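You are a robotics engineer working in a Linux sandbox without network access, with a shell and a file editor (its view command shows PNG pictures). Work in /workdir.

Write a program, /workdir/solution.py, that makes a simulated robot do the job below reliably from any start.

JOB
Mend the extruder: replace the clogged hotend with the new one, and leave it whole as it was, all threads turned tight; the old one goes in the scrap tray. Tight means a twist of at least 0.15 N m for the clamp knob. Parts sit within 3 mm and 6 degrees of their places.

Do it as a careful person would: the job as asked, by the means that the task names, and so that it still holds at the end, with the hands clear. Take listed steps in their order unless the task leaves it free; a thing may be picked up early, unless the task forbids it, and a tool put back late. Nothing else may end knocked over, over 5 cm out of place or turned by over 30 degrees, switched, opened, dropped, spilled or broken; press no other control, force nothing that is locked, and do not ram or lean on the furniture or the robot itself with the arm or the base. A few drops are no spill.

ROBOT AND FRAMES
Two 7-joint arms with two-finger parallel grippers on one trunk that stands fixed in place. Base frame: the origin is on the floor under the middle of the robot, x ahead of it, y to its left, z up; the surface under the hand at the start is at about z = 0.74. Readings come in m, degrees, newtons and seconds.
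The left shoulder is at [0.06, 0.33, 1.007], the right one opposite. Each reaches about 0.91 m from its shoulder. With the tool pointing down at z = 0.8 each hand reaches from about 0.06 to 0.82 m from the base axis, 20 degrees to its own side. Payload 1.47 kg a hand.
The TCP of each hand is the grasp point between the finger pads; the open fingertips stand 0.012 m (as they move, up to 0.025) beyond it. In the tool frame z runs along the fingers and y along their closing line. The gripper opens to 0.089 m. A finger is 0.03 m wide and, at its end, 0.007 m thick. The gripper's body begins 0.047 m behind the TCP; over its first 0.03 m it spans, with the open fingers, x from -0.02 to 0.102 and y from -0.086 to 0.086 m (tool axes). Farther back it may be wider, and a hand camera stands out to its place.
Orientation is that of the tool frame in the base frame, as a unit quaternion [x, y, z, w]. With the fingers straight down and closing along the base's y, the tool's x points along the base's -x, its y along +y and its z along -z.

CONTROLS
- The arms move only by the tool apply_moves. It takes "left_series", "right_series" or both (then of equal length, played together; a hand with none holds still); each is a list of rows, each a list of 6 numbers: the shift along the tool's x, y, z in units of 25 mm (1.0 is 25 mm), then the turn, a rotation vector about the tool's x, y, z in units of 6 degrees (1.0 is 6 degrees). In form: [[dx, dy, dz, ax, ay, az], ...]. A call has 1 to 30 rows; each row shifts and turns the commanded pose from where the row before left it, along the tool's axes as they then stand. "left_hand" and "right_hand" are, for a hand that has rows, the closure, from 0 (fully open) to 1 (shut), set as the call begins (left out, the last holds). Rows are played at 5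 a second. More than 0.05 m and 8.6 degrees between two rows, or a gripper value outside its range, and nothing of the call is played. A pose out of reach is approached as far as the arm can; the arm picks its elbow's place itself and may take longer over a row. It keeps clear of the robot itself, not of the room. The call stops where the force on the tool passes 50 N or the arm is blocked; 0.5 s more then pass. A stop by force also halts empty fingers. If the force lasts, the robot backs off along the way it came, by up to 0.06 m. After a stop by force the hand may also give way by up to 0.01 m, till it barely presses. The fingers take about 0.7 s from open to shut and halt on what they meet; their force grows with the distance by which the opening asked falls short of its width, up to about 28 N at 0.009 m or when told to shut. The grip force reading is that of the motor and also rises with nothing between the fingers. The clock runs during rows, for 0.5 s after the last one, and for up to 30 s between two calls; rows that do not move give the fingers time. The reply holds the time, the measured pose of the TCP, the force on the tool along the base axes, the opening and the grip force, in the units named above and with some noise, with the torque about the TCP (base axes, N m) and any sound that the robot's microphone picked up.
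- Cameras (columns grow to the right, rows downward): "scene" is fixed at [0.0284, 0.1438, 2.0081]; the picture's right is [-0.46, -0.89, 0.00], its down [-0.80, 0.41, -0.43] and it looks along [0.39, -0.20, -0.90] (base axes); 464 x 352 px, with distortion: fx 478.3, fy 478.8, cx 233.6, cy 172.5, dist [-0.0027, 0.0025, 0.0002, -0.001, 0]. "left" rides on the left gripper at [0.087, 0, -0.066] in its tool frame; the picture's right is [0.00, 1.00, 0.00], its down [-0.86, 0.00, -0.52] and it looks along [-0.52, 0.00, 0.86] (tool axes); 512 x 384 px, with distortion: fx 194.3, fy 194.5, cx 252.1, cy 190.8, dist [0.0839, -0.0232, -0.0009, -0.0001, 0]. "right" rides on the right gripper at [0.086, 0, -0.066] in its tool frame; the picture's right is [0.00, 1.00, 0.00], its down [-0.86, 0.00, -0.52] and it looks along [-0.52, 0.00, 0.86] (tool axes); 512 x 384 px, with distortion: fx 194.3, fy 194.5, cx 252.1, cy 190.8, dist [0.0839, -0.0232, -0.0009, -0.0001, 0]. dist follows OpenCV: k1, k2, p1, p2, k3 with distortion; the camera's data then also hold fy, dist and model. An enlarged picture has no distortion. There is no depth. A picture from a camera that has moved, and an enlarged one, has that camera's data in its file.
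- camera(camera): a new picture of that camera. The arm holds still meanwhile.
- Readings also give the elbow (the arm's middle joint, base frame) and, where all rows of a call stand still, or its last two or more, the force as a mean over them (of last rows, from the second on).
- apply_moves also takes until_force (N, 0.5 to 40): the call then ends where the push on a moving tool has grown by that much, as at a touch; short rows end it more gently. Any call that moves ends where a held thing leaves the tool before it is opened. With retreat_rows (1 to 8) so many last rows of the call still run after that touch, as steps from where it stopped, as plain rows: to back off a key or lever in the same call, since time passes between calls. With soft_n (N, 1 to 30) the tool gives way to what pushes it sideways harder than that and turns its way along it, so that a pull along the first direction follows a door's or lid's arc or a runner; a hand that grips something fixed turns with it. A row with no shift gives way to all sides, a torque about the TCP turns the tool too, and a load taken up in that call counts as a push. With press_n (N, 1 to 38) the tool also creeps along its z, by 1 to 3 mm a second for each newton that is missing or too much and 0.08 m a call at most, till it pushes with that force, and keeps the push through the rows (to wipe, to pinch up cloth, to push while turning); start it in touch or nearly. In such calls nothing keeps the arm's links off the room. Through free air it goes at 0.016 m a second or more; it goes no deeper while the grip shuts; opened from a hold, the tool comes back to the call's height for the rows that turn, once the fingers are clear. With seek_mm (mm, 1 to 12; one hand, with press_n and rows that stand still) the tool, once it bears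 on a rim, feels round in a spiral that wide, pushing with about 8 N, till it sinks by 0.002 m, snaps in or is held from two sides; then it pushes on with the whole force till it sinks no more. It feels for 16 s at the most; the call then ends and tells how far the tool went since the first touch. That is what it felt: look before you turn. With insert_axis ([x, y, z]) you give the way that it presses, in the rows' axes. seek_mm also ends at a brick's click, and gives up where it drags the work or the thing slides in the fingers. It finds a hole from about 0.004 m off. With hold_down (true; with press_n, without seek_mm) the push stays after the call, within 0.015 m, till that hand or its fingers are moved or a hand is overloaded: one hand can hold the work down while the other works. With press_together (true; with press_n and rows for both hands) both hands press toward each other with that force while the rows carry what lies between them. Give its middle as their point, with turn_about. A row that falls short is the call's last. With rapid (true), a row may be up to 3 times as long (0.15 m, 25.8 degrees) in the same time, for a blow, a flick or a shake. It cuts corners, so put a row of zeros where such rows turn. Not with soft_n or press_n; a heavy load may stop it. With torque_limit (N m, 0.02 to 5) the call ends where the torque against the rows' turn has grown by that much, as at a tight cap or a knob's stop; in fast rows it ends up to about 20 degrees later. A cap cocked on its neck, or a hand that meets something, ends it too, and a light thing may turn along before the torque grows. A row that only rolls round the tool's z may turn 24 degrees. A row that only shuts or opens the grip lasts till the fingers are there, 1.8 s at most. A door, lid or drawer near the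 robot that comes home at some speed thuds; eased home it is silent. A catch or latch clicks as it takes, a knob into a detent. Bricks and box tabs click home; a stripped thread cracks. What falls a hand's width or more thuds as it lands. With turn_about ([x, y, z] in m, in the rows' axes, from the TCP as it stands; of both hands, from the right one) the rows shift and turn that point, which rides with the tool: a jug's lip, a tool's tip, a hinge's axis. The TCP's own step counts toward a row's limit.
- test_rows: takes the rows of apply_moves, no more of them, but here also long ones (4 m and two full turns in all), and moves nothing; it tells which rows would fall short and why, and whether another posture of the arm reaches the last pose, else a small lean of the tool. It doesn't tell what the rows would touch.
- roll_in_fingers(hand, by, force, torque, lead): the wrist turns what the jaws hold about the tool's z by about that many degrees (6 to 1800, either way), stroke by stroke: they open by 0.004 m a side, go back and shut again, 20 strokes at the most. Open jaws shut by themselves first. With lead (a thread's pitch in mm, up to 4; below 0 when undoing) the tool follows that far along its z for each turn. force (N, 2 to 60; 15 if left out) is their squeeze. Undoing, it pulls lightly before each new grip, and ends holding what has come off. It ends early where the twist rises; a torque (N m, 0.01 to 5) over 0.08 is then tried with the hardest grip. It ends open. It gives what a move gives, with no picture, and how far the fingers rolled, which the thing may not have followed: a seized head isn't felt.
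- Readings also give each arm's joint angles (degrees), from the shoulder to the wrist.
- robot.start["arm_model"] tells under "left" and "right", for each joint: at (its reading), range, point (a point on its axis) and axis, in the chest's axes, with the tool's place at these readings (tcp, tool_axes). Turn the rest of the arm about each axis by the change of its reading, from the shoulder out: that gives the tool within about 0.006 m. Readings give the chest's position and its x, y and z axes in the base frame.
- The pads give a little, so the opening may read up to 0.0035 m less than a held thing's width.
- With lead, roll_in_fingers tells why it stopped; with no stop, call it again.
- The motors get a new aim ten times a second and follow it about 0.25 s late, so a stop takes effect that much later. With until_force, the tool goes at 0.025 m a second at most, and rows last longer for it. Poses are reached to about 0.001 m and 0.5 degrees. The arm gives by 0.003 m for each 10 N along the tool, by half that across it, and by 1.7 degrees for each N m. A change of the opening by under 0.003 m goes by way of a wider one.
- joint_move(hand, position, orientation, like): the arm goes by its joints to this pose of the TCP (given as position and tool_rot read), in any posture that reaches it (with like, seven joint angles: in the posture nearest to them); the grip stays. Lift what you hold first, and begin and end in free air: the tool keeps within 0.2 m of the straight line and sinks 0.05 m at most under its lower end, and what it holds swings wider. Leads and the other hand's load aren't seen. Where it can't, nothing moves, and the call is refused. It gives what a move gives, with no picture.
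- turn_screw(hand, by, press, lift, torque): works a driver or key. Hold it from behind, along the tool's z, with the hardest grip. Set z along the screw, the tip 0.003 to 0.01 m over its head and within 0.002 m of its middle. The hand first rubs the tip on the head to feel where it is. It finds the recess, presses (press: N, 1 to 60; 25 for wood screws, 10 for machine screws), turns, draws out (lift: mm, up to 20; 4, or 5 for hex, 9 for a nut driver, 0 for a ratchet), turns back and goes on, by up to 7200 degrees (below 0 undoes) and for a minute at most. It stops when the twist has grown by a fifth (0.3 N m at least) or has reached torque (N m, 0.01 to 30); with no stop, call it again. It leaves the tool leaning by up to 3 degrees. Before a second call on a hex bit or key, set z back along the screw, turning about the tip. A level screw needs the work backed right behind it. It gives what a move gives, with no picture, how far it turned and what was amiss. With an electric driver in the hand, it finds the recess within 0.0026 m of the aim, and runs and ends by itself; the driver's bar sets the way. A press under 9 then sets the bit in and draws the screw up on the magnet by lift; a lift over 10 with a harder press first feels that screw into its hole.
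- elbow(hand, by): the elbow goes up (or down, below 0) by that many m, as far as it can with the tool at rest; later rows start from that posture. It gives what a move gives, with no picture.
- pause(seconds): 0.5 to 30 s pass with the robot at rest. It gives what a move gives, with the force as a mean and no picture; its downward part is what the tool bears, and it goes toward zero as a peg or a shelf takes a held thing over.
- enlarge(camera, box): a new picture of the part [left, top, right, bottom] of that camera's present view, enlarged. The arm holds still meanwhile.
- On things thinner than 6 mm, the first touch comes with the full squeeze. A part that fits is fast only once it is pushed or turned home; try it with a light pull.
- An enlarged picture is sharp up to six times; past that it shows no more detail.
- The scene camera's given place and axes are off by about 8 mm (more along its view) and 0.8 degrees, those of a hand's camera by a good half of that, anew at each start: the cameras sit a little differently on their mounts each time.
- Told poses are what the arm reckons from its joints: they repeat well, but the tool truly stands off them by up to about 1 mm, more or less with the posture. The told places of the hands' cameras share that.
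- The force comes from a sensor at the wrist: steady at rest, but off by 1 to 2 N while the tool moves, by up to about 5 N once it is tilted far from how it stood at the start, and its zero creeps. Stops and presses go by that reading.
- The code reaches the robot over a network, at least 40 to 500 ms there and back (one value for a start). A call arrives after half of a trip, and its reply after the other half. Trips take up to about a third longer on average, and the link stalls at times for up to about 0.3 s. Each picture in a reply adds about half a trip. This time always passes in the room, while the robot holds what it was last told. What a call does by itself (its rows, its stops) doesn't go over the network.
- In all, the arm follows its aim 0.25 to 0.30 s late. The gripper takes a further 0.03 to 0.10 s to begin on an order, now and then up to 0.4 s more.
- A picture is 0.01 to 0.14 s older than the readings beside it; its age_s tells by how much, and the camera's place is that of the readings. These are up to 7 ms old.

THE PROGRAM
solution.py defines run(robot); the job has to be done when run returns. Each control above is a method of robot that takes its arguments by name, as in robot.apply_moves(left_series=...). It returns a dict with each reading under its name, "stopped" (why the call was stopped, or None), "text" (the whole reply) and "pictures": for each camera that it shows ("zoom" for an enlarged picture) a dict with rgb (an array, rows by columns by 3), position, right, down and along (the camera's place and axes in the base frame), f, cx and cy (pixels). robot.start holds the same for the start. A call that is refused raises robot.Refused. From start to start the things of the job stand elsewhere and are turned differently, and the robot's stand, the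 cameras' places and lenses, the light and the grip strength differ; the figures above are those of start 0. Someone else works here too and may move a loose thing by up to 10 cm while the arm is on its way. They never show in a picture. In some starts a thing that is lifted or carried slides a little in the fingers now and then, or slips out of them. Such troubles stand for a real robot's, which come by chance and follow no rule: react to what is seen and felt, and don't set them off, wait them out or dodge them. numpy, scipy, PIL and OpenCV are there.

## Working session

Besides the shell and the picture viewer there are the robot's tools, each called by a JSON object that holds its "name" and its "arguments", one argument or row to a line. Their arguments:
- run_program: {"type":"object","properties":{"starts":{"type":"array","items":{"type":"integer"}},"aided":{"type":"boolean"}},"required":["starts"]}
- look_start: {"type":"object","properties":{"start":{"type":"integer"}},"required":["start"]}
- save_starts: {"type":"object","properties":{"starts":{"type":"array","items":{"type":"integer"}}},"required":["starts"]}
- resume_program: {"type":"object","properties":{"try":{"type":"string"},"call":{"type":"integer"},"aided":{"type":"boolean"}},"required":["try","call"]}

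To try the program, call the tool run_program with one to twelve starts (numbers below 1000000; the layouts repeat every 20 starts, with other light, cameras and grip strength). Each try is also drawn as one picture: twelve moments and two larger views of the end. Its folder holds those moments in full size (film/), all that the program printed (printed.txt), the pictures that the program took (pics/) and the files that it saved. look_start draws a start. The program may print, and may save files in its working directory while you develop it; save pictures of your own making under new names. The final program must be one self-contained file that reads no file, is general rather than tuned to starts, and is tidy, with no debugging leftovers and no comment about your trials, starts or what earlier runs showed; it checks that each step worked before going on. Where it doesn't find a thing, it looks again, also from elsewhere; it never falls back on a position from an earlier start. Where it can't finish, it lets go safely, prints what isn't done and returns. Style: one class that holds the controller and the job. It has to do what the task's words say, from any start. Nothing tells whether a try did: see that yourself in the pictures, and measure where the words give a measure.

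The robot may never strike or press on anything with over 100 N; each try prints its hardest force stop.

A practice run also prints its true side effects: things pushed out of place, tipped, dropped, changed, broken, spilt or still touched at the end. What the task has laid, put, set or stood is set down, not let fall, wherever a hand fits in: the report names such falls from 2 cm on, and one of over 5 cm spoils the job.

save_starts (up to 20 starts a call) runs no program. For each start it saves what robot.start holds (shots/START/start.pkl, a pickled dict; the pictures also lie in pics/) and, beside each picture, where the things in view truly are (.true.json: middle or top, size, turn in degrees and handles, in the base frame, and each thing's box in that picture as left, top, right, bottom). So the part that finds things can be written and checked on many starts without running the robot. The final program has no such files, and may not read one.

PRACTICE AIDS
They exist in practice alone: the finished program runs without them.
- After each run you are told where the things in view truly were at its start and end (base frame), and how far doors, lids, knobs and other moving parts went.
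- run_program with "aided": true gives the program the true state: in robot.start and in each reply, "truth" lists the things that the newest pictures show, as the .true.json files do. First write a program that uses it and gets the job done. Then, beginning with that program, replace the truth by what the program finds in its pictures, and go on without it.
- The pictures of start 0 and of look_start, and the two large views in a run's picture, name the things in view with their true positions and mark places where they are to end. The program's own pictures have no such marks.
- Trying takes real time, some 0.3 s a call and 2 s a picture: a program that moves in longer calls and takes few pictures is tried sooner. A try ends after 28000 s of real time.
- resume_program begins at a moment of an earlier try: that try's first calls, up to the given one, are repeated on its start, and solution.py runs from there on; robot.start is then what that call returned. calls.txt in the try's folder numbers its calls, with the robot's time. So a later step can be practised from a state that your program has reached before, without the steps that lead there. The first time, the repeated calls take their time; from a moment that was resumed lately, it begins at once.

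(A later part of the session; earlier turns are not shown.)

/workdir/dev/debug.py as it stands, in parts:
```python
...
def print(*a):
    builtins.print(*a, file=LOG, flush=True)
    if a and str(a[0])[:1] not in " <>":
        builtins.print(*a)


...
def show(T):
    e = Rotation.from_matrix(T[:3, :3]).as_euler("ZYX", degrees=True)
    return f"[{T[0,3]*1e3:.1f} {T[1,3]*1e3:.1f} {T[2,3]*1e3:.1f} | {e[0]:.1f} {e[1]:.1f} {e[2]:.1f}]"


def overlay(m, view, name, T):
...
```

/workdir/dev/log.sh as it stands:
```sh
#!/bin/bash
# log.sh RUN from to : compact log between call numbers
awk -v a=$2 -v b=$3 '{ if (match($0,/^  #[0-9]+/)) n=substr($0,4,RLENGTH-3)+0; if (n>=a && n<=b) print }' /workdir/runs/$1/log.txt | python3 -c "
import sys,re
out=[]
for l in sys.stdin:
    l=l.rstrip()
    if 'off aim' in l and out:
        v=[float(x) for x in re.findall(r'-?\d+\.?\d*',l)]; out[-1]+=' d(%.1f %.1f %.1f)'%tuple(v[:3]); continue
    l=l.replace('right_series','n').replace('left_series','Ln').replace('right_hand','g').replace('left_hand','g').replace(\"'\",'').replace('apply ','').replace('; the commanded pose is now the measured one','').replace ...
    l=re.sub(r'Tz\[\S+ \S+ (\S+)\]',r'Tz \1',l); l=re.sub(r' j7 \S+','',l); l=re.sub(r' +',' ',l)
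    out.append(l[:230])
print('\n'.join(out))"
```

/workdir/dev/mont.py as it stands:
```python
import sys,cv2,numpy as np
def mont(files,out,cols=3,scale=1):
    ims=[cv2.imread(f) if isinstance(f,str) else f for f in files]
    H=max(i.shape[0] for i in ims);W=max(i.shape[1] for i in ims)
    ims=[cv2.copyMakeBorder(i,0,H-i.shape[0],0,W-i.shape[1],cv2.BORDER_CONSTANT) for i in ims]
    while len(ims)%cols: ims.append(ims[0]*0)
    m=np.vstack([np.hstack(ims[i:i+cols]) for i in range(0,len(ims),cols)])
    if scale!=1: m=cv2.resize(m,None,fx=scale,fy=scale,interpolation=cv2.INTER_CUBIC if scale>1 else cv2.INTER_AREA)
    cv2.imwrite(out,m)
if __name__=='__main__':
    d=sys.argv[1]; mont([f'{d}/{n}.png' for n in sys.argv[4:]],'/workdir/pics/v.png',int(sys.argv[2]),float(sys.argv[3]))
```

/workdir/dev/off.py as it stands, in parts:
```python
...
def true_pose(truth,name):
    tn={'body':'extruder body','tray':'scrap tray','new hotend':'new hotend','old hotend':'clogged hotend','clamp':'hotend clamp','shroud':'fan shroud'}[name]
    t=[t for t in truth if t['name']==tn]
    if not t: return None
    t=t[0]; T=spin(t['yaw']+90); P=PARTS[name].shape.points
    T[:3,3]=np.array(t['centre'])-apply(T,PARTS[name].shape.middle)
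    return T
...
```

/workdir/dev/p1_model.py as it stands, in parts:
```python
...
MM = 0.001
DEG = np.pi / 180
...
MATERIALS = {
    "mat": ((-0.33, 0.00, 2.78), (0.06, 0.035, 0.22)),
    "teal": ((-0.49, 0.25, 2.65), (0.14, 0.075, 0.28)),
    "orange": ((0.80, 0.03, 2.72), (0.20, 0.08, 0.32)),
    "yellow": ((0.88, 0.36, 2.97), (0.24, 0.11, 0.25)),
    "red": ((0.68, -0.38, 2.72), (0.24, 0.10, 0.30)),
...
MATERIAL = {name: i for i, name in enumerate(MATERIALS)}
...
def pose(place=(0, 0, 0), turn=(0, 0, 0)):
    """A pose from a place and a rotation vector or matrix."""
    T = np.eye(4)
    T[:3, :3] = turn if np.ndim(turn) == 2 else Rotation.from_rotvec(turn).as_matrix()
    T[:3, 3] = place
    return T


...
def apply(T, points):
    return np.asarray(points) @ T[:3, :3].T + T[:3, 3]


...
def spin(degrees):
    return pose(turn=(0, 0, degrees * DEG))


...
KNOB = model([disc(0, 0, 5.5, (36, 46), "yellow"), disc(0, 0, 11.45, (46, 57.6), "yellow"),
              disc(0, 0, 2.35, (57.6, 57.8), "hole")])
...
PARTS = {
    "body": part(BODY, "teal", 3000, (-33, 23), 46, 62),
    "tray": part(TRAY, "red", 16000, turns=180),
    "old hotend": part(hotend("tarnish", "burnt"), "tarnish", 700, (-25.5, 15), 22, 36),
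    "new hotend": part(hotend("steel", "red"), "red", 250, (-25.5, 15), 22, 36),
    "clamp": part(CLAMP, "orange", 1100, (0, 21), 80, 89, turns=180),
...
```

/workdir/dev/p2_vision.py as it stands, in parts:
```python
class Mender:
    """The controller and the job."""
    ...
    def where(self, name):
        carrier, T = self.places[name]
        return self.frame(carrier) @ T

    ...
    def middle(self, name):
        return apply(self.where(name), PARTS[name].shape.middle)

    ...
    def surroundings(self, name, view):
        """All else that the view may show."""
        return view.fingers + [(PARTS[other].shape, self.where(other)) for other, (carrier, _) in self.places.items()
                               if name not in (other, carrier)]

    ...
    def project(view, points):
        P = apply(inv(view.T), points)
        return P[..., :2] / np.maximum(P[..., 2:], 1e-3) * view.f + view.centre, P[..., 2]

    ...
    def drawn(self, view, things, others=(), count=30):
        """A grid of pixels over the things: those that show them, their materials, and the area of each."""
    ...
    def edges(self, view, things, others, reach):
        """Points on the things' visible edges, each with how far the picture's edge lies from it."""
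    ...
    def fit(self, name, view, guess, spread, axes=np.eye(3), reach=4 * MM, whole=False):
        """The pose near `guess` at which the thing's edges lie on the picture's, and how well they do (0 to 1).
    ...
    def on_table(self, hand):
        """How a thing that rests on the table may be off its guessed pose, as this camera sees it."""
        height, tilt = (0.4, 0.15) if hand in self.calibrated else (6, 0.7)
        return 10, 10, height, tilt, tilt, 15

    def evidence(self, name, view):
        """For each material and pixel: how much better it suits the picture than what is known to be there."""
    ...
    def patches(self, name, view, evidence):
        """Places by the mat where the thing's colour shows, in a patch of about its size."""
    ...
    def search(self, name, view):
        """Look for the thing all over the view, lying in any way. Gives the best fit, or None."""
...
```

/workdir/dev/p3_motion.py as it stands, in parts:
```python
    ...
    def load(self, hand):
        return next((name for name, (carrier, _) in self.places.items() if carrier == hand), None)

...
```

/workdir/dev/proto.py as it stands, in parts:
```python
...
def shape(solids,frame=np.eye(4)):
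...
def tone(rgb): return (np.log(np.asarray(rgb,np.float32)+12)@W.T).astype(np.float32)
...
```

View /workdir/dev/tmp.png

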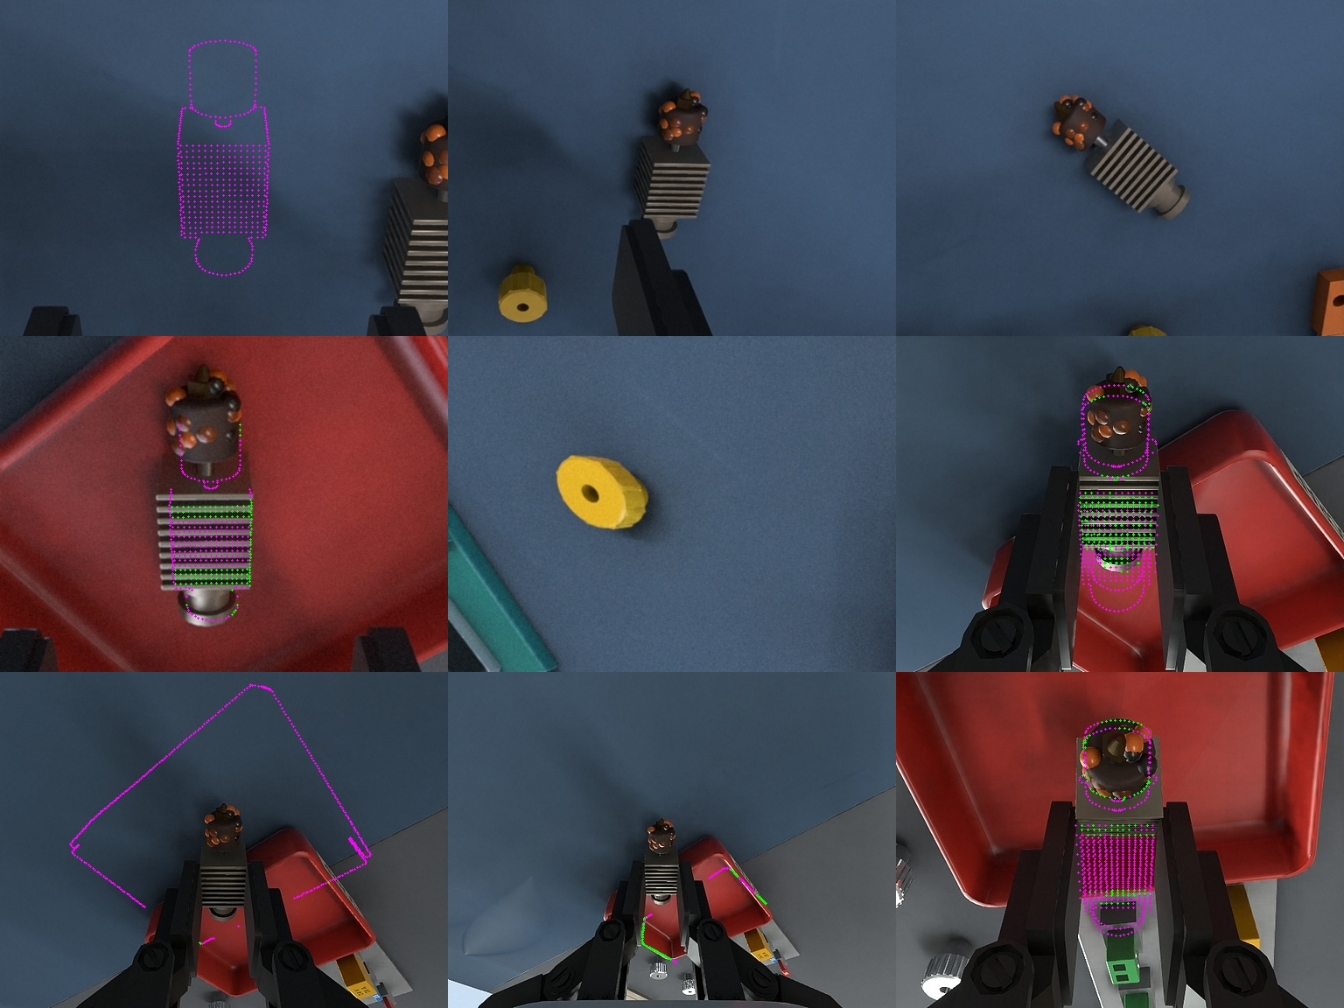

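```bash
cd /workdir/dev; cat > tr.py <<'E'
# tr.py RUN name... : true poses over the saved views (only changes)
import sys,glob,pickle,numpy as np
from types import SimpleNamespace
last={}
for p in sorted(glob.glob(f'/workdir/runs/{sys.argv[1]}/v*.pkl')):
    d=pickle.load(open(p,'rb'))
    for t in d['truth'] or []:
        if any(n in t['name'] for n in sys.argv[2:]) and 'centre' in t:
            s=(np.round(t['centre'],3).tolist(),t.get('yaw'),t.get('size'))
            key=t['name']+str(t.get('id',''))
            if last.get(key)!=s and (key not in last or np.abs(np.subtract(s[0],last[key][0])).max()>0.002 or abs(s[1]-last[key][1])>3): print(p[-9:-4],t['name'],*s, {k:v for k,v in t.items() if k not in ('name','centre','yaw','size','box','camera')})
            last[key]=s
E
python3 tr.py 012_start33 "scrap tray" clogged "parts stand" | cut -c1-170;  ./log.sh 012_start33 136 181 | grep -v "^[<>] \(lower\|is_at\|see\|spot\|find\|put\)" | cut -c1-110 | head -60
```

```text
v001r clogged hotend [0.663, -0.095, 0.759] -74.0 [0.022, 0.068, 0.022] {'tilt': 0, 'foot_top_z': [0.748, 0.77]}
v001r scrap tray [0.625, 0.18, 0.754] -90.0 [0.11, 0.13, 0.028] {'tilt': 0, 'foot_top_z': [0.74, 0.768]}
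v001r parts stand [0.64, 0.37, 0.748] -90.0 [0.14, 0.096, 0.016] {'tilt': 0, 'foot_top_z': [0.74, 0.756]}
v047r clogged hotend [0.665, -0.096, 0.759] -70.0 [0.022, 0.068, 0.022] {'tilt': 0, 'foot_top_z': [0.748, 0.77]}
v077r clogged hotend [0.664, -0.1, 0.759] -66.0 [0.022, 0.068, 0.022] {'tilt': 0, 'foot_top_z': [0.748, 0.77]}
v110r clogged hotend [0.539, 0.023, 0.784] -53.0 [0.022, 0.068, 0.022] {'tilt': 1, 'foot_top_z': [0.773, 0.795]}
v115l clogged hotend [0.539, 0.023, 0.751] -52.0 [0.022, 0.068, 0.022] {'tilt': 0, 'foot_top_z': [0.74, 0.762]}
v120l clogged hotend [0.627, 0.172, 0.778] -38.0 [0.022, 0.068, 0.022] {'tilt': 1, 'foot_top_z': [0.767, 0.79]}
v120l scrap tray [0.653, 0.249, 0.755] -89.0 [0.11, 0.13, 0.028] {'tilt': 1, 'foot_top_z': [0.74, 0.771]}
v120l parts stand [0.641, 0.374, 0.748] -89.0 [0.14, 0.096, 0.016] {'tilt': 0, 'foot_top_z': [0.74, 0.756]}
v125l clogged hotend [0.657, 0.295, 0.782] -7.0 [0.022, 0.068, 0.022] {'tilt': 37, 'foot_top_z': [0.752, 0.812]}
v125l scrap tray [0.658, 0.291, 0.754] -88.0 [0.11, 0.13, 0.028] {'tilt': 0, 'foot_top_z': [0.74, 0.768]}
v125l parts stand [0.643, 0.416, 0.748] -89.0 [0.14, 0.096, 0.016] {'tilt': 0, 'foot_top_z': [0.74, 0.756]}
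v130l clogged hotend [0.654, 0.284, 0.781] -7.0 [0.022, 0.068, 0.022] {'tilt': 37, 'foot_top_z': [0.752, 0.811]}
v135l clogged hotend [0.654, 0.281, 0.782] -7.0 [0.022, 0.068, 0.022] {'tilt': 38, 'foot_top_z': [0.752, 0.812]}
v140l clogged hotend [0.667, 0.282, 0.782] 38.0 [0.022, 0.068, 0.022] {'tilt': 35, 'foot_top_z': [0.753, 0.811]}
v145l clogged hotend [0.642, 0.288, 0.779] -68.0 [0.022, 0.068, 0.022] {'tilt': 35, 'foot_top_z': [0.75, 0.807]}
v150l clogged hotend [0.647, 0.288, 0.779] -68.0 [0.022, 0.068, 0.022] {'tilt': 35, 'foot_top_z': [0.75, 0.807]}
v155l clogged hotend [0.649, 0.286, 0.78] -68.0 [0.022, 0.068, 0.022] {'tilt': 31, 'foot_top_z': [0.752, 0.807]}
v155l scrap tray [0.661, 0.291, 0.754] -88.0 [0.11, 0.13, 0.028] {'tilt': 0, 'foot_top_z': [0.74, 0.768]}
v160l clogged hotend [0.651, 0.285, 0.779] -68.0 [0.022, 0.068, 0.022] {'tilt': 28, 'foot_top_z': [0.753, 0.805]}
v160l scrap tray [0.664, 0.291, 0.754] -88.0 [0.11, 0.13, 0.028] {'tilt': 0, 'foot_top_z': [0.74, 0.768]}
v165l clogged hotend [0.653, 0.286, 0.779] -68.0 [0.022, 0.068, 0.022] {'tilt': 28, 'foot_top_z': [0.753, 0.804]}
v175l clogged hotend [0.656, 0.138, 0.773] -83.0 [0.022, 0.068, 0.022] {'tilt': 23, 'foot_top_z': [0.75, 0.797]}
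v175l scrap tray [0.665, 0.18, 0.754] -82.0 [0.11, 0.13, 0.028] {'tilt': 0, 'foot_top_z': [0.74, 0.768]}
 #137 t300 {uf: 2.5 Ln: 17} p[656.5 297.1 800.9] ely 0.27 F[1.0 0.3 0.2] Tz -0.01 gap22.0/28.0 STOP row 10 (le
 #138 t301 {uf: 2.5 Ln: 10} p[656.3 297.1 800.2] ely 0.27 F[0.5 0.4 -0.1] Tz -0.01 gap22.0/28.0 STOP row 2 (le
> scrap left old hotend (after call 138)
 #139 t303 {Ln: 4} p[657.1 294.2 812.6] ely 0.27 F[0.7 0.5 -0.6] Tz -0.02 gap22.0/29.0 d(-0.1 -0.7 0.8)
 fit(0.1s) old hotend #140: edge 0.08 cover 0.49 [642.7 313.4 771.5 | 127.1 0.3 -0.0]
 fit(0.1s) old hotend #140: edge 0.22 cover 0.52 [643.6 312.1 769.2 | 126.9 0.6 0.0]
 fit(0.1s) tray #141: edge 0.73 cover 0.85 [656.0 294.8 739.3 | 1.6 0.7 -0.8]
 #142 t308 {uf: 2.5 Ln: 25} p[657.0 295.5 802.9] ely 0.31 F[0.8 0.6 0.3] Tz -0.02 gap22.0/28.0 STOP row 17 (le
 #143 t309 {uf: 2.5 Ln: 10} p[657.1 295.5 802.9] ely 0.31 F[0.3 0.2 0.8] Tz -0.02 gap22.0/28.0 STOP row 2 (lef
> scrap left old hotend (after call 143)
 #144 t310 {Ln: 4} p[655.6 294.5 812.0] ely 0.31 F[0.4 0.5 -0.7] Tz 0.0 gap22.0/28.0 d(-0.4 -0.6 0.2)
 fit(0.1s) old hotend #145: edge 0.13 cover 0.40 [678.4 303.7 771.2 | 22.1 -0.0 0.0]
 fit(0.1s) old hotend #145: edge 0.10 cover 0.40 [678.9 303.8 769.0 | 22.0 0.7 0.0]
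 fit(0.1s) tray #146: edge 0.59 cover 0.82 [661.8 293.9 736.5 | 1.0 -0.4 -0.4]
 search(0.4s) tray #146: none
 #147 t312 {uf: 2.5 Ln: 12} p[656.3 295.1 803.1] ely 0.31 F[0.6 0.4 0.4] Tz -0.01 gap22.0/28.0 STOP row 4 (lef
 #148 t313 {uf: 2.5 Ln: 10} p[656.5 295.4 803.1] ely 0.31 F[0.2 0.8 0.6] Tz 0.0 gap22.0/28.0 STOP row 2 (left 
> scrap left old hotend (after call 148)
 #149 t315 {Ln: 4} p[660.7 293.6 812.1] ely 0.31 F[0.7 0.5 -0.2] Tz -0.01 gap22.0/28.0 d(-0.8 -0.4 0.3)
 fit(0.1s) old hotend #150: edge 0.10 cover 0.41 [683.5 302.8 771.3 | 22.1 -0.0 0.1]
 fit(0.1s) old hotend #150: edge 0.10 cover 0.44 [680.0 301.4 770.2 | 22.4 3.1 0.1]
 fit(0.1s) tray #151: edge 0.60 cover 0.84 [662.4 291.8 739.0 | 1.1 0.9 1.2]
 search(0.4s) tray #151: none
 #152 t317 {uf: 2.5 Ln: 12} p[662.1 294.1 802.9] ely 0.31 F[0.4 0.4 0.6] Tz -0.01 gap22.0/27.0 STOP row 4 (lef
 #153 t318 {uf: 2.5 Ln: 10} p[661.5 293.8 801.8] ely 0.31 F[0.3 0.6 -0.3] Tz -0.01 gap22.0/27.0 STOP row 3 (le
> scrap left old hotend (after call 153)
 #154 t320 {Ln: 4} p[662.2 291.3 813.0] ely 0.31 F[0.5 0.4 -0.5] Tz -0.01 gap22.0/28.0 d(-0.2 -0.2 1.2)
 fit(0.1s) old hotend #155: edge 0.13 cover 0.44 [684.7 300.5 772.1 | 22.1 -0.0 0.1]
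 fit(0.1s) old hotend #155: edge 0.13 cover 0.46 [683.6 300.0 769.8 | 22.2 2.9 0.1]
 fit(0.1s) tray #156: edge 0.69 cover 0.84 [664.0 291.9 739.0 | 1.4 1.2 0.4]
 #157 t322 {uf: 2.5 Ln: 12} p[661.8 291.6 801.1] ely 0.31 F[0.1 0.3 0.1] Tz -0.01 gap22.0/28.0 STOP row 5 (lef
 #158 t323 {uf: 2.5 Ln: 10} p[662.7 292.2 800.2] ely 0.31 F[0.4 0.5 -0.3] Tz -0.01 gap22.0/28.0 STOP row 3 (le
> scrap left old hotend (after call 158)
 #159 t324 {Ln: 4} p[664.4 291.0 812.2] ely 0.31 F[0.3 0.6 -0.2] Tz 0.0 gap22.0/28.0 d(0.4 -0.8 0.4)
 fit(0.1s) old hotend #160: edge 0.14 cover 0.43 [686.9 300.1 771.2 | 22.0 0.0 0.0]
 fit(0.1s) old hotend #160: edge 0.19 cover 0.47 [684.8 299.3 770.2 | 21.9 1.8 0.0]
 fit(0.1s) tray #161: edge 0.68 cover 0.83 [666.0 291.9 739.1 | 1.4 1.3 0.3]
 #162 t326 {uf: 2.5 Ln: 12} p[663.8 292.2 800.3] ely 0.32 F[0.3 0.5 0.6] Tz -0.02 gap22.0/28.0 STOP row 5 (lef
 #163 t328 {uf: 2.5 Ln: 10} p[663.8 291.2 800.2] ely 0.32 F[0.4 0.6 0.5] Tz -0.01 gap22.0/27.0 STOP row 2 (lef
> scrap left old hotend (after call 163)
 #164 t329 {Ln: 4} p[665.9 292.4 811.8] ely 0.32 F[0.3 0.3 -0.3] Tz -0.02 gap22.0/29.0 d(-0.2 0.6 0.0)
 fit(0.1s) old hotend #165: edge 0.16 cover 0.48 [688.9 301.3 771.1 | 22.0 -0.1 -0.4]
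 fit(0.1s) old hotend #165: edge 0.20 cover 0.43 [685.9 300.2 769.7 | 22.0 2.9 -0.4]
 fit(0.1s) tray #166: edge 0.64 cover 0.85 [667.2 292.0 739.3 | 1.2 1.1 0.7]
 search(0.4s) tray #166: none
 #167 t332 {uf: 2.5 Ln: 12} p[666.9 291.8 799.9] ely 0.32 F[0.8 0.4 0.5] Tz -0.01 gap22.0/28.0 STOP row 5 (lef
 #168 t333 {uf: 2.5 Ln: 10} p[666.1 292.0 799.4] ely 0.32 F[0.2 0.6 0.3] Tz -0.02 gap22.0/28.0 STOP row 3 (lef
> scrap left old hotend (after call 168)
 #169 t334 {Ln: 4} p[666.3 291.2 811.9] ely 0.32 F[0.2 0.7 -0.5] Tz -0.01 gap22.0/27.0 d(-0.9 -0.7 0.1)
 fit(0.1s) old hotend #170: edge 0.15 cover 0.46 [689.1 300.3 771.1 | 22.3 0.1 0.0]
 fit(0.1s) old hotend #170: edge 0.16 cover 0.50 [684.6 298.5 771.3 | 22.5 3.3 0.1]
 fit(0.1s) tray #171: edge 0.70 cover 0.84 [667.9 292.0 739.0 | 1.2 0.7 0.9]
 #172 t336 {uf: 2.5 Ln: 12} p[667.5 292.2 798.8] ely 0.32 F[0.8 0.2 0.8] Tz -0.01 gap22.0/28.0 STOP row 5 (lef
 #173 t337 {uf: 2.5 Ln: 9} p[667.7 292.3 798.5] ely 0.32 F[0.5 0.4 -0.1] Tz 0.0 gap22.0/28.0 STOP row 2 (left 
Stopped: the old hotend did not get there in many tries.
Not done: the old hotend has not been put in the scrap tray.
Not done: the new hotend has not been fitted.
Not done: the clamp has not been fitted.
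Not done: the shroud has not been fitted.
Not done: the left knob has not been fitted.
```

```bash
cd /workdir/dev; cat > t8.py <<'E'
from off import *
ims=[]
for p in ['012_start27/v122l','012_start27/v121l','012_start32/v126l']:
    m,v,tr=load(f'/workdir/runs/{p}.pkl')
    ev=m.evidence('old hotend',v)
    print(p,m.gain[v.hand],m.patches('old hotend',v,ev))
    T=true_pose(tr,'old hotend')
    for flip in (0,180):
        T2=T@pose(PARTS['old hotend'].shape.middle)@spin(flip)@pose(-PARTS['old hotend'].shape.middle)
        f=m.fit('old hotend',v,T2,m.on_table(v.hand)); print(flip,f.edge,f.cover,show(f.T),show(T2))
        if flip==0: F=f
    px,mat,_=m.drawn(v,[(PARTS['old hotend'].shape,F.T)],count=60)
    u,w=np.round(px).astype(int).T
    for k in np.unique(mat): print('  ',list(MATERIALS)[k],np.round(np.percentile(v.tone[w,u][mat==k],[20,50,80],axis=0).T,2).tolist())
    ims+=[overlay(m,v,'old hotend',F.T),cv2.cvtColor(np.uint8(np.clip(ev[MATERIAL['tarnish']]*200+100,0,255)),cv2.COLOR_GRAY2BGR)]
mont(ims,'tmp.png',2,0.8)
E
python3 t8.py; for r in 30 31; do ./log.sh 012_start$r 0 300 | grep -B3 -A4 FIND | grep "fit\|search\|FIND" | cut -c1-110; python3 tr.py 012_start$r "scrap tray" | cut -c1-80; done;  ./log.sh 012_start38 0 40 | grep "fit\|search\|FIND\|solve" | cut -c1-110
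```

```text
012_start27/v122l [0.98591549 0.98924731 0.98360656] [array([ 0.4240381 , -0.12912299,  0.755     ])]
0 0.408 0.7680393 [434.6 -116.5 734.0 | 39.6 -0.2 -0.1] [432.6 -117.4 732.0 | 40.0 0.0 0.0]
180 0.2452054794520548 0.6418236 [396.9 -149.8 733.7 | -139.5 -0.3 -0.2] [395.4 -148.6 732.0 | -140.0 0.0 0.0]
   steel [[0.17, 0.19, 0.2], [-0.08, -0.07, -0.06], [2.42, 2.46, 2.47]]
   tarnish [[-0.14, 0.09, 0.11], [-0.0, 0.0, 0.01], [2.49, 2.73, 2.86]]
   shade [[-0.25, 0.1, 0.17], [-0.02, -0.0, 0.01], [2.14, 2.39, 2.6]]
   burnt [[-0.28, 0.17, 0.43], [-0.07, -0.04, -0.0], [2.23, 2.5, 2.64]]
012_start27/v121l [0.98591549 0.98924731 0.98360656] [array([ 0.42271255, -0.13048559,  0.755     ]), array([ 0.53866526, -0.03815402,  0.755     ]), array([0.71888762, 0.14375345, 0.755     ]), array([ 0.51908449, -0.12733211,  0.755     ])]
0 0.5352697095435685 0.9294993 [439.8 -116.4 730.9 | 40.0 -0.4 -0.1] [432.6 -117.4 732.0 | 40.0 0.0 0.0]
180 0.426812585499316 0.7657587 [403.6 -147.0 722.2 | -139.8 0.3 0.0] [395.4 -148.6 732.0 | -140.0 0.0 0.0]
   steel [[0.01, 0.06, 0.12], [-0.05, -0.03, -0.01], [2.49, 2.54, 2.67]]
   tarnish [[0.03, 0.07, 0.09], [-0.0, 0.0, 0.01], [2.6, 2.7, 2.77]]
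   shade [[-0.08, 0.07, 0.09], [-0.01, -0.0, 0.01], [2.45, 2.57, 2.65]]
   burnt [[0.19, 0.3, 0.45], [-0.09, -0.07, -0.05], [2.31, 2.46, 2.6]]
012_start32/v126l [1.04477612 1.06976744 1.11111111] []
0 0.1811764705882353 0.6120257 [641.6 88.2 731.3 | 54.2 -0.2 -0.0] [639.6 86.4 736.0 | 53.0 0.0 0.0]
180 0.21777777777777776 0.5306447 [612.9 48.5 733.8 | -126.2 0.7 -0.0] [610.4 47.6 736.0 | -127.0 0.0 0.0]
   steel [[0.14, 0.15, 0.18], [-0.09, -0.07, -0.05], [2.45, 2.49, 2.52]]
   tarnish [[0.03, 0.12, 0.32], [-0.11, -0.02, -0.0], [2.36, 2.63, 2.94]]
   shade [[0.07, 0.21, 0.52], [-0.24, -0.07, -0.0], [2.35, 2.53, 2.88]]
   burnt [[0.15, 0.31, 0.66], [-0.22, -0.08, -0.04], [2.21, 2.51, 2.59]]
 fit(0.1s) old hotend #119: edge 0.86 cover 0.84 [598.9 -63.9 769.5 | 9.5 0.6 -0.4]
 fit(0.1s) tray #120: edge 0.54 cover 0.79 [574.7 -66.7 740.5 | 143.6 0.0 0.1]
 search(0.3s) tray #120: none
FIND right tray (after call 120)
 search(0.3s) tray #122: none
v001r scrap tray [0.572, -0.065, 0.754] 54.0 [0.11, 0.13, 0.028] {'tilt': 0, 'fo
 fit(0.1s) old hotend #113: edge 0.86 cover 0.84 [605.3 6.2 772.2 | 119.1 -0.4 -0.2]
 fit(0.1s) tray #114: edge 0.34 cover 0.87 [615.0 -16.0 740.0 | 36.2 -0.0 0.0]
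 search(0.3s) tray #114: none
FIND right tray (after call 114)
 search(0.4s) tray #116: none
 fit(0.1s) body #260: edge 0.16 cover 0.62 [595.3 -272.3 739.7 | 79.4 -0.0 -0.0]
 search(0.6s) body #260: none
FIND right body (after call 260)
 search(0.6s) body #262: none
v001r scrap tray [0.606, -0.014, 0.754] 125.0 [0.11, 0.13, 0.028] {'tilt': 0, 'f
 search(2.0s) body #2: edge 0.67 cover 0.70 [689.6 -188.7 731.1 | 41.8 0.1 0.3]
 search(0.4s) tray #4: edge 0.90 cover 0.93 [515.8 -193.6 734.3 | 70.7 0.7 2.0]
 search(0.7s) new hotend #6: edge 0.86 cover 0.88 [705.3 -16.4 728.3 | 93.2 0.1 0.1]
 fit(0.1s) body #9: edge 0.69 cover 0.81 [687.9 -185.3 733.2 | 41.4 0.8 0.0]
 fit(0.1s) body #9: edge 0.71 cover 0.81 [687.9 -185.2 733.3 | 41.4 0.9 -0.0]
 fit(0.1s) body #14: edge 0.43 cover 0.73 [682.2 -183.2 733.4 | 41.8 0.1 -0.2]
 search(0.6s) body #14: none
FIND right body (after call 14)
 search(0.7s) body #16: none
 search(2.2s) body #19: edge 0.69 cover 0.86 [687.3 -184.1 733.1 | 41.4 -0.1 -0.4]
 fit(0.1s) body #23: edge 0.38 cover 0.67 [685.9 -185.8 734.9 | 41.5 0.4 0.1]
 search(0.6s) body #23: none
FIND right body (after call 23)
 search(2.8s) body #25: none
 search(2.8s) body #26: none
 search(2.0s) body #29: edge 0.69 cover 0.85 [687.2 -184.2 733.2 | 41.4 -0.2 -0.3]
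 fit(0.1s) body #31: edge 0.90 cover 0.88 [687.0 -193.0 732.3 | 41.5 0.3 -0.6]
 fit(0.1s) body #31: edge 0.90 cover 0.88 [687.0 -193.0 732.3 | 41.5 0.2 -0.6]
 fit(0.1s) body #34: edge 0.70 cover 0.80 [688.5 -185.3 732.2 | 41.4 0.1 -0.5]
 fit(0.1s) body #34: edge 0.70 cover 0.79 [688.2 -185.2 733.1 | 41.3 1.0 -0.2]
 fit(0.1s) body #37: edge 0.42 cover 0.72 [683.0 -182.3 733.2 | 41.7 -0.1 -0.3]
 search(0.6s) body #37: none
FIND right body (after call 37)
 search(0.7s) body #39: none
 search(2.0s) body #42: edge 0.69 cover 0.85 [687.4 -184.3 733.1 | 41.4 -0.1 -0.6]
```

View /workdir/dev/tmp.png

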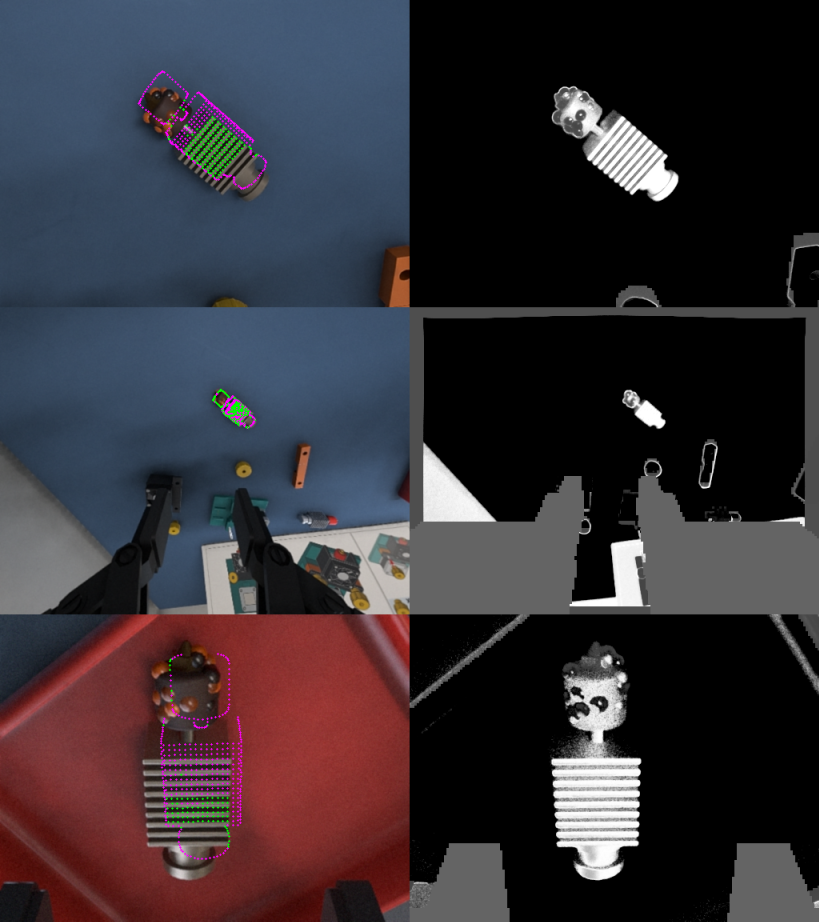

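```bash
cd /workdir/dev; cat > t9.py <<'E'
from off import *
ims=[]
for p,name in [('012_start38/v014r','body'),('012_start38/v023r','body'),('012_start31/v260r','body'),('012_start31/v114r','tray'),('012_start30/v120r','tray'),('012_start27/v122l','old hotend')]:
    m,v,tr=load(f'/workdir/runs/{p}.pkl')
    fits=[]
    plain=m.fit
    def spy(name,view,T,*a,**k):
        f=plain(name,view,T,*a,**k); fits.append((f,T)); return f
    m.fit=spy
    m.search(name,v)
    print(p,show(true_pose(tr,name)))
    for f,T in fits: print('   ',show(T),'->',show(f.T),round(f.edge,2),round(f.cover,2))
    f=max(fits,key=lambda f:f[0].match)[0] if fits else None
    ims.append(overlay(m,v,name,f.T) if f else v.rgb[...,::-1])
mont(ims,'tmp.png',3,0.85)
E
python3 t9.py
```

```text
012_start38/v014r [683.7 -188.1 739.8 | 41.0 0.0 0.0]
    [672.6 -181.2 739.7 | 36.0 0.0 0.0] -> [675.8 -181.1 736.7 | 35.4 0.1 0.2] 0.15 0.6
012_start38/v023r [683.7 -188.1 739.8 | 41.0 0.0 0.0]
    [672.8 -193.6 739.7 | 36.0 0.0 0.0] -> [673.2 -195.3 735.6 | 39.6 -0.2 -0.4] 0.27 0.58
012_start31/v260r [601.4 -265.0 739.8 | 63.0 0.0 0.0]
    [600.0 -253.4 739.7 | 60.0 0.0 0.0] -> [602.4 -255.6 739.5 | 57.4 -0.0 -0.0] 0.25 0.65
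012_start31/v114r [606.0 -14.0 740.0 | -145.0 0.0 0.0]
    [624.7 -45.8 740.0 | 120.0 0.0 0.0] -> [622.0 -46.6 740.0 | 111.4 -0.0 -0.0] 0.1 0.89
    [606.6 -28.1 740.0 | 36.0 0.0 0.0] -> [607.2 -17.8 739.1 | 32.6 -0.0 -0.0] 0.44 0.91
    [629.7 -43.6 740.0 | 132.0 0.0 0.0] -> [627.9 -41.8 740.1 | 139.2 0.0 0.0] 0.08 0.9
    [606.2 -22.3 740.0 | 24.0 0.0 0.0] -> [606.8 -17.8 739.4 | 31.7 -0.0 -0.0] 0.38 0.9
012_start30/v120r [572.0 -65.0 740.0 | 144.0 0.0 0.0]
    [548.0 -65.8 740.0 | 144.0 0.0 0.0] -> [557.2 -58.6 739.6 | 144.2 -0.0 -0.0] 0.3 0.77
    [533.3 -84.9 740.0 | 48.0 0.0 0.0] -> [534.4 -85.0 740.0 | 42.5 -0.0 -0.0] 0.08 0.66
012_start27/v122l [432.6 -117.4 732.0 | 40.0 0.0 0.0]
```

View /workdir/dev/tmp.png

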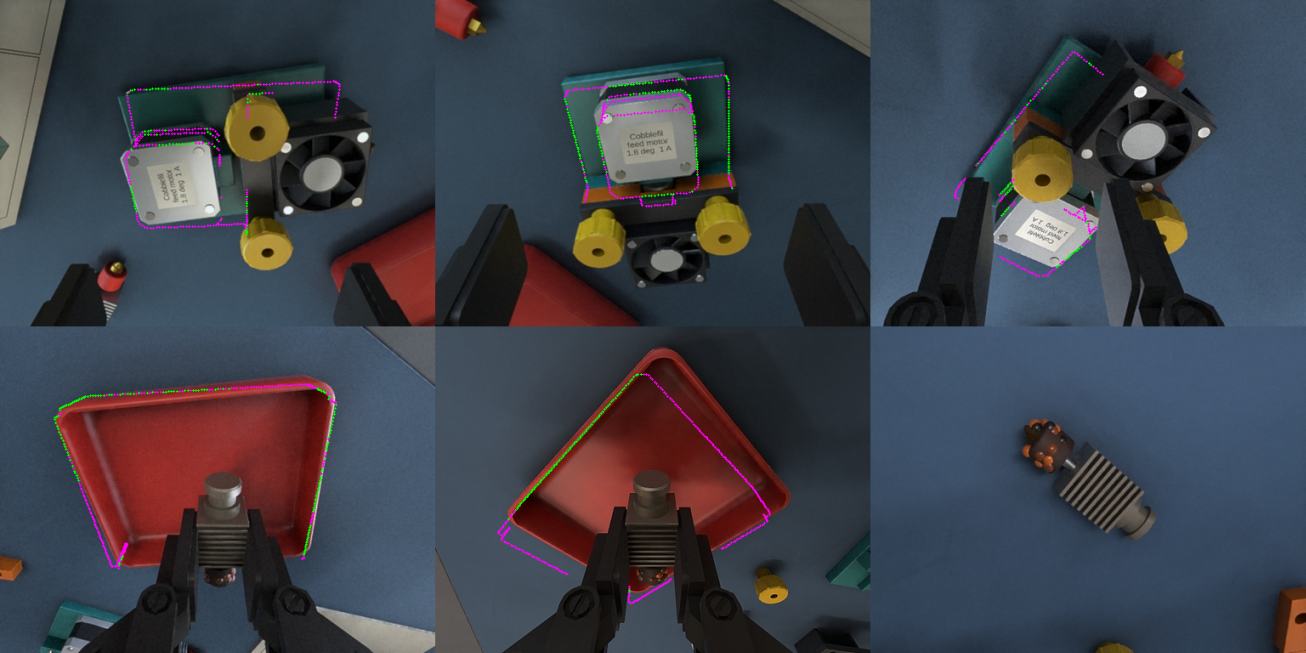

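```bash
cd /workdir/dev; cat > slides.py <<'E'
# slides.py RUNGLOB: true place of held parts against the nominal grip (tool frame), where it differs
from off import *
TN={'new hotend':'new hotend','old hotend':'clogged hotend','clamp':'hotend clamp','shroud':'fan shroud','left knob':'clamp knob','right knob':'clamp knob'}
n=0
for p in sorted(sum([glob.glob(f'/workdir/runs/{g}/v*.pkl') for g in sys.argv[1:]],[])):
    d=pickle.load(open(p,'rb')); m=Mender.__new__(Mender); m.__dict__.update(d['state'])
    name=m.load(d['hand'])
    if not name or name=='body' or not d['truth']: continue
    ts=[t for t in d['truth'] if t['name']==TN[name]]
    if not ts: continue
    tool=m.tool(d['hand'])
    t=min(ts,key=lambda t:norm(np.array(t['centre'])-tool[:3,3]))
    got=apply(inv(tool),np.array(t['centre']))
    nom=apply(inv(PARTS[name].hold),PARTS[name].shape.middle)
    dz=(got[2]-nom[2])*1000; dx=(abs(got[0])-abs(nom[0]))*1000
    n+=1
    if abs(dz)>2.5 or t['tilt']>2 : print(p[14:-4],name,f'dx {dx:.0f} dz {dz:.0f} tilt {t["tilt"]} tooltilt {np.degrees(np.arccos(-tool[2,2])):.0f} gap {m.reply[d["hand"]+"_finger_gap"]}')
print(n)
E
python3 slides.py '009*' '010*' '012_start2*' '012_start3[0124568]' | cut -c1-100
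```

```text
010_start0/v047r left knob dx 1 dz -4 tilt 0 tooltilt 0 gap 0.0224
010_start0/v077r right knob dx 0 dz -5 tilt 0 tooltilt 0 gap 0.0224
010_start0/v203r right knob dx 0 dz 1 tilt 5 tooltilt 5 gap 0.0221
010_start0/v209r right knob dx 0 dz 0 tilt 7 tooltilt 12 gap 0.0221
010_start0/v213r right knob dx 0 dz 1 tilt 7 tooltilt 12 gap 0.0221
010_start0/v225r right knob dx 2 dz 0 tilt 4 tooltilt 4 gap 0.0221
010_start1/v047r left knob dx 0 dz -4 tilt 1 tooltilt 0 gap 0.0223
010_start1/v077r right knob dx 0 dz -5 tilt 0 tooltilt 0 gap 0.0223
010_start1/v227r right knob dx 0 dz -0 tilt 6 tooltilt 5 gap 0.0228
010_start2/v047r left knob dx 1 dz -4 tilt 0 tooltilt 0 gap 0.0224
010_start2/v077r right knob dx 0 dz -4 tilt 1 tooltilt 1 gap 0.0229
010_start4/v047r left knob dx 1 dz -4 tilt 0 tooltilt 0 gap 0.0223
010_start5/v047r left knob dx 0 dz -5 tilt 0 tooltilt 0 gap 0.0224
010_start5/v077r right knob dx 1 dz -4 tilt 0 tooltilt 0 gap 0.0227
010_start5/v176r left knob dx 1 dz -0 tilt 6 tooltilt 7 gap 0.0224
010_start5/v220r right knob dx 1 dz 0 tilt 7 tooltilt 7 gap 0.0224
010_start5/v224r right knob dx 1 dz 1 tilt 8 tooltilt 7 gap 0.0224
010_start5/v226r right knob dx 1 dz -0 tilt 8 tooltilt 7 gap 0.0224
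010_start6/v047r left knob dx 0 dz -5 tilt 0 tooltilt 0 gap 0.0221
010_start6/v077r right knob dx 1 dz -5 tilt 1 tooltilt 1 gap 0.0225
010_start6/v234r right knob dx 1 dz 1 tilt 6 tooltilt 6 gap 0.0225
010_start7/v047r left knob dx 0 dz -5 tilt 0 tooltilt 0 gap 0.0224
010_start7/v077r right knob dx 1 dz -4 tilt 0 tooltilt 0 gap 0.0224
010_start8/v047r left knob dx 1 dz -5 tilt 1 tooltilt 1 gap 0.0223
010_start8/v077r right knob dx 1 dz -5 tilt 0 tooltilt 0 gap 0.0221
012_start23/v047r left knob dx 1 dz -5 tilt 0 tooltilt 0 gap 0.0227
012_start23/v077r right knob dx 0 dz -5 tilt 0 tooltilt 0 gap 0.0223
012_start23/v152r shroud dx 0 dz 6 tilt 0 tooltilt 0 gap 0.0461
012_start23/v154r shroud dx 0 dz 6 tilt 0 tooltilt 0 gap 0.0461
012_start23/v215r right knob dx 0 dz 1 tilt 6 tooltilt 6 gap 0.0227
012_start23/v217r right knob dx 0 dz 1 tilt 5 tooltilt 5 gap 0.0227
012_start23/v221r right knob dx 1 dz 1 tilt 5 tooltilt 5 gap 0.0227
012_start23/v223r right knob dx 1 dz 0 tilt 5 tooltilt 5 gap 0.0227
012_start23/v227r right knob dx 0 dz 0 tilt 5 tooltilt 5 gap 0.0227
012_start23/v229r right knob dx 0 dz 0 tilt 5 tooltilt 6 gap 0.0227
012_start23/v233r right knob dx 0 dz 0 tilt 5 tooltilt 5 gap 0.0227
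012_start23/v235r right knob dx 0 dz 1 tilt 6 tooltilt 6 gap 0.0227
012_start23/v239r right knob dx 0 dz 1 tilt 5 tooltilt 5 gap 0.0227
012_start23/v241r right knob dx 1 dz 0 tilt 6 tooltilt 6 gap 0.0227
012_start23/v245r right knob dx 0 dz 1 tilt 5 tooltilt 5 gap 0.0227
012_start23/v247r right knob dx 0 dz 1 tilt 6 tooltilt 6 gap 0.0227
012_start23/v251r right knob dx 0 dz 1 tilt 6 tooltilt 6 gap 0.0227
012_start23/v253r right knob dx 1 dz 0 tilt 6 tooltilt 6 gap 0.0227
012_start23/v257r right knob dx 0 dz 1 tilt 5 tooltilt 5 gap 0.0227
012_start23/v259r right knob dx 0 dz 0 tilt 6 tooltilt 6 gap 0.0227
012_start24/v045r left knob dx 1 dz -4 tilt 0 tooltilt 0 gap 0.0223
012_start24/v075r right knob dx 1 dz -5 tilt 0 tooltilt 0 gap 0.0221
012_start27/v045r left knob dx 0 dz -5 tilt 0 tooltilt 0 gap 0.0224
012_start27/v076r right knob dx 1 dz -4 tilt 1 tooltilt 1 gap 0.022
012_start29/v047r left knob dx 0 dz -4 tilt 0 tooltilt 0 gap 0.0227
012_start29/v078r right knob dx 1 dz -4 tilt 0 tooltilt 0 gap 0.0221
012_start29/v134r new hotend dx 2 dz 3 tilt 1 tooltilt 0 gap 0.0221
012_start29/v136r new hotend dx 2 dz 3 tilt 0 tooltilt 0 gap 0.0221
012_start29/v140r new hotend dx 2 dz 3 tilt 0 tooltilt 1 gap 0.0221
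012_start29/v142r new hotend dx 2 dz 3 tilt 0 tooltilt 1 gap 0.0221
012_start29/v146r new hotend dx 2 dz 3 tilt 0 tooltilt 1 gap 0.0221
012_start30/v047r left knob dx 1 dz -4 tilt 0 tooltilt 0 gap 0.0227
012_start30/v078r right knob dx 0 dz -5 tilt 0 tooltilt 0 gap 0.0219
012_start31/v050r left knob dx 2 dz -5 tilt 0 tooltilt 1 gap 0.0223
012_start31/v080r right knob dx 1 dz -4 tilt 0 tooltilt 0 gap 0.0223
012_start32/v047r left knob dx 1 dz -5 tilt 1 tooltilt 0 gap 0.0224
012_start32/v077r right knob dx 1 dz -5 tilt 0 tooltilt 0 gap 0.0227
012_start34/v047r left knob dx 1 dz -5 tilt 0 tooltilt 0 gap 0.0224
012_start34/v077r right knob dx 0 dz -4 tilt 0 tooltilt 0 gap 0.0228
012_start34/v208r right knob dx 0 dz -0 tilt 5 tooltilt 5 gap 0.0228
012_start35/v060r left knob dx 1 dz -4 tilt 0 tooltilt 0 gap 0.0228
012_start35/v090r right knob dx 0 dz -4 tilt 0 tooltilt 0 gap 0.0224
012_start36/v047r left knob dx 1 dz -5 tilt 0 tooltilt 0 gap 0.0221
012_start36/v077r right knob dx 0 dz -6 tilt 0 tooltilt 0 gap 0.0224
012_start36/v112r old hotend dx -1 dz -3 tilt 0 tooltilt 0 gap 0.0221
012_start36/v113r old hotend dx -1 dz -4 tilt 0 tooltilt 0 gap 0.0221
270
```

```bash
cd /workdir/dev; cat > t10.py <<'E'
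from off import *
ims=[]
for p in ['010_start0/v201r','010_start5/v218r','012_start23/v213r']:
    m,v,tr=load(f'/workdir/runs/{p}.pkl')
    name=m.load('right'); guess=m.where(name); axes=m.tool('right')[:3,:3]
    c=m.project(v,m.middle(name))[0].astype(int); r=55
    for spread,reach in (((0.5, 0.3, 0.5, 0.3, 0.5, 0.5),2.5),((4, 0.3, 4, 0.5, 8, 0.5),6)):
        f=m.fit(name,v,guess,spread,axes,reach=reach*MM)
        print(p,round(f.edge,2),np.round(f.change/([MM]*3+[DEG]*3),1))
        img=cv2.resize(v.rgb[c[1]-r:c[1]+r,c[0]-r:c[0]+r,::-1],None,fx=4,fy=4,interpolation=cv2.INTER_CUBIC)
        e=m.edges(v,[(KNOB,f.T)],m.surroundings(name,v),MM)
        for (u,w),miss,st in zip((m.project(v,e.points)[0]-c+r+0.5)*4,e.miss,e.strength):
            cv2.circle(img,(int(u),int(w)),2,(0,255,0) if abs(miss)<max(.5*MM,e.pixel) and st>.3 else (255,0,255),-1)
        ims.append(img)
mont(ims[::2]+ims[1::2],'tmp.png',3,0.9)
E
python3 t10.py
```

```text
010_start0/v201r 0.49 [-0.5 -0.1 -0.5  0.  -0.  -0. ]
010_start0/v201r 0.76 [-0.6 -0.4 -1.2 -0.   5.   0. ]
010_start5/v218r 0.56 [-0.4  0.  -0.6  0.   0.  -0. ]
010_start5/v218r 1.0 [-0.9 -0.1 -0.9 -0.   7.1  0. ]Traceback (most recent call last):
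  File "/workdir/dev/t10.py", line 4, in <module>
    m,v,tr=load(f'/workdir/runs/{p}.pkl')
           ~~~~^^^^^^^^^^^^^^^^^^^^^^^^^^
  File "/workdir/dev/off.py", line 8, in load
    d=pickle.load(open(path,'rb'))
                  ~~~~^^^^^^^^^^^
FileNotFoundError: [Errno 2] No such file or directory: '/workdir/runs/012_start23/v213r.pkl'
```

View /workdir/dev/tmp.png

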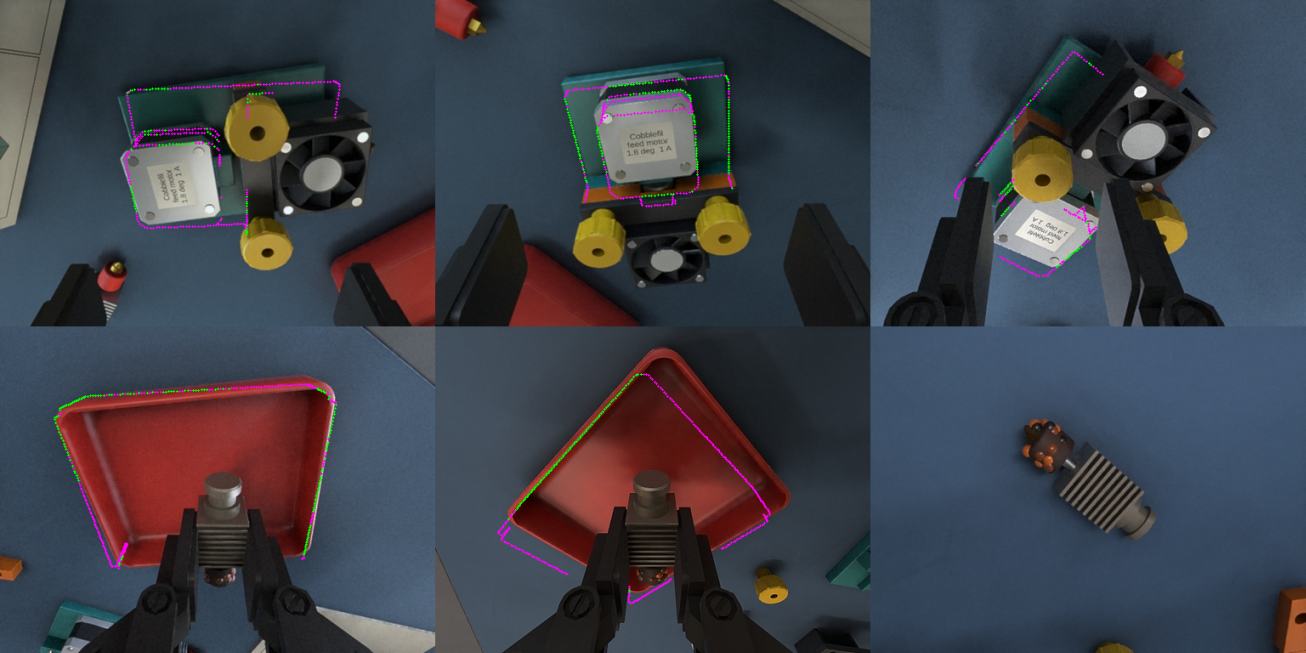

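```bash
cd /workdir/dev; sed -i 's#012_start23/v213r#012_start23/v215r#' t10.py; python3 t10.py | tail -2
```

```text
012_start23/v215r 0.82 [-0.  -0.3  0.1  0.   0.1 -0. ]
012_start23/v215r 0.84 [-0.8 -0.3  0.8  0.   0.9  0. ]
```

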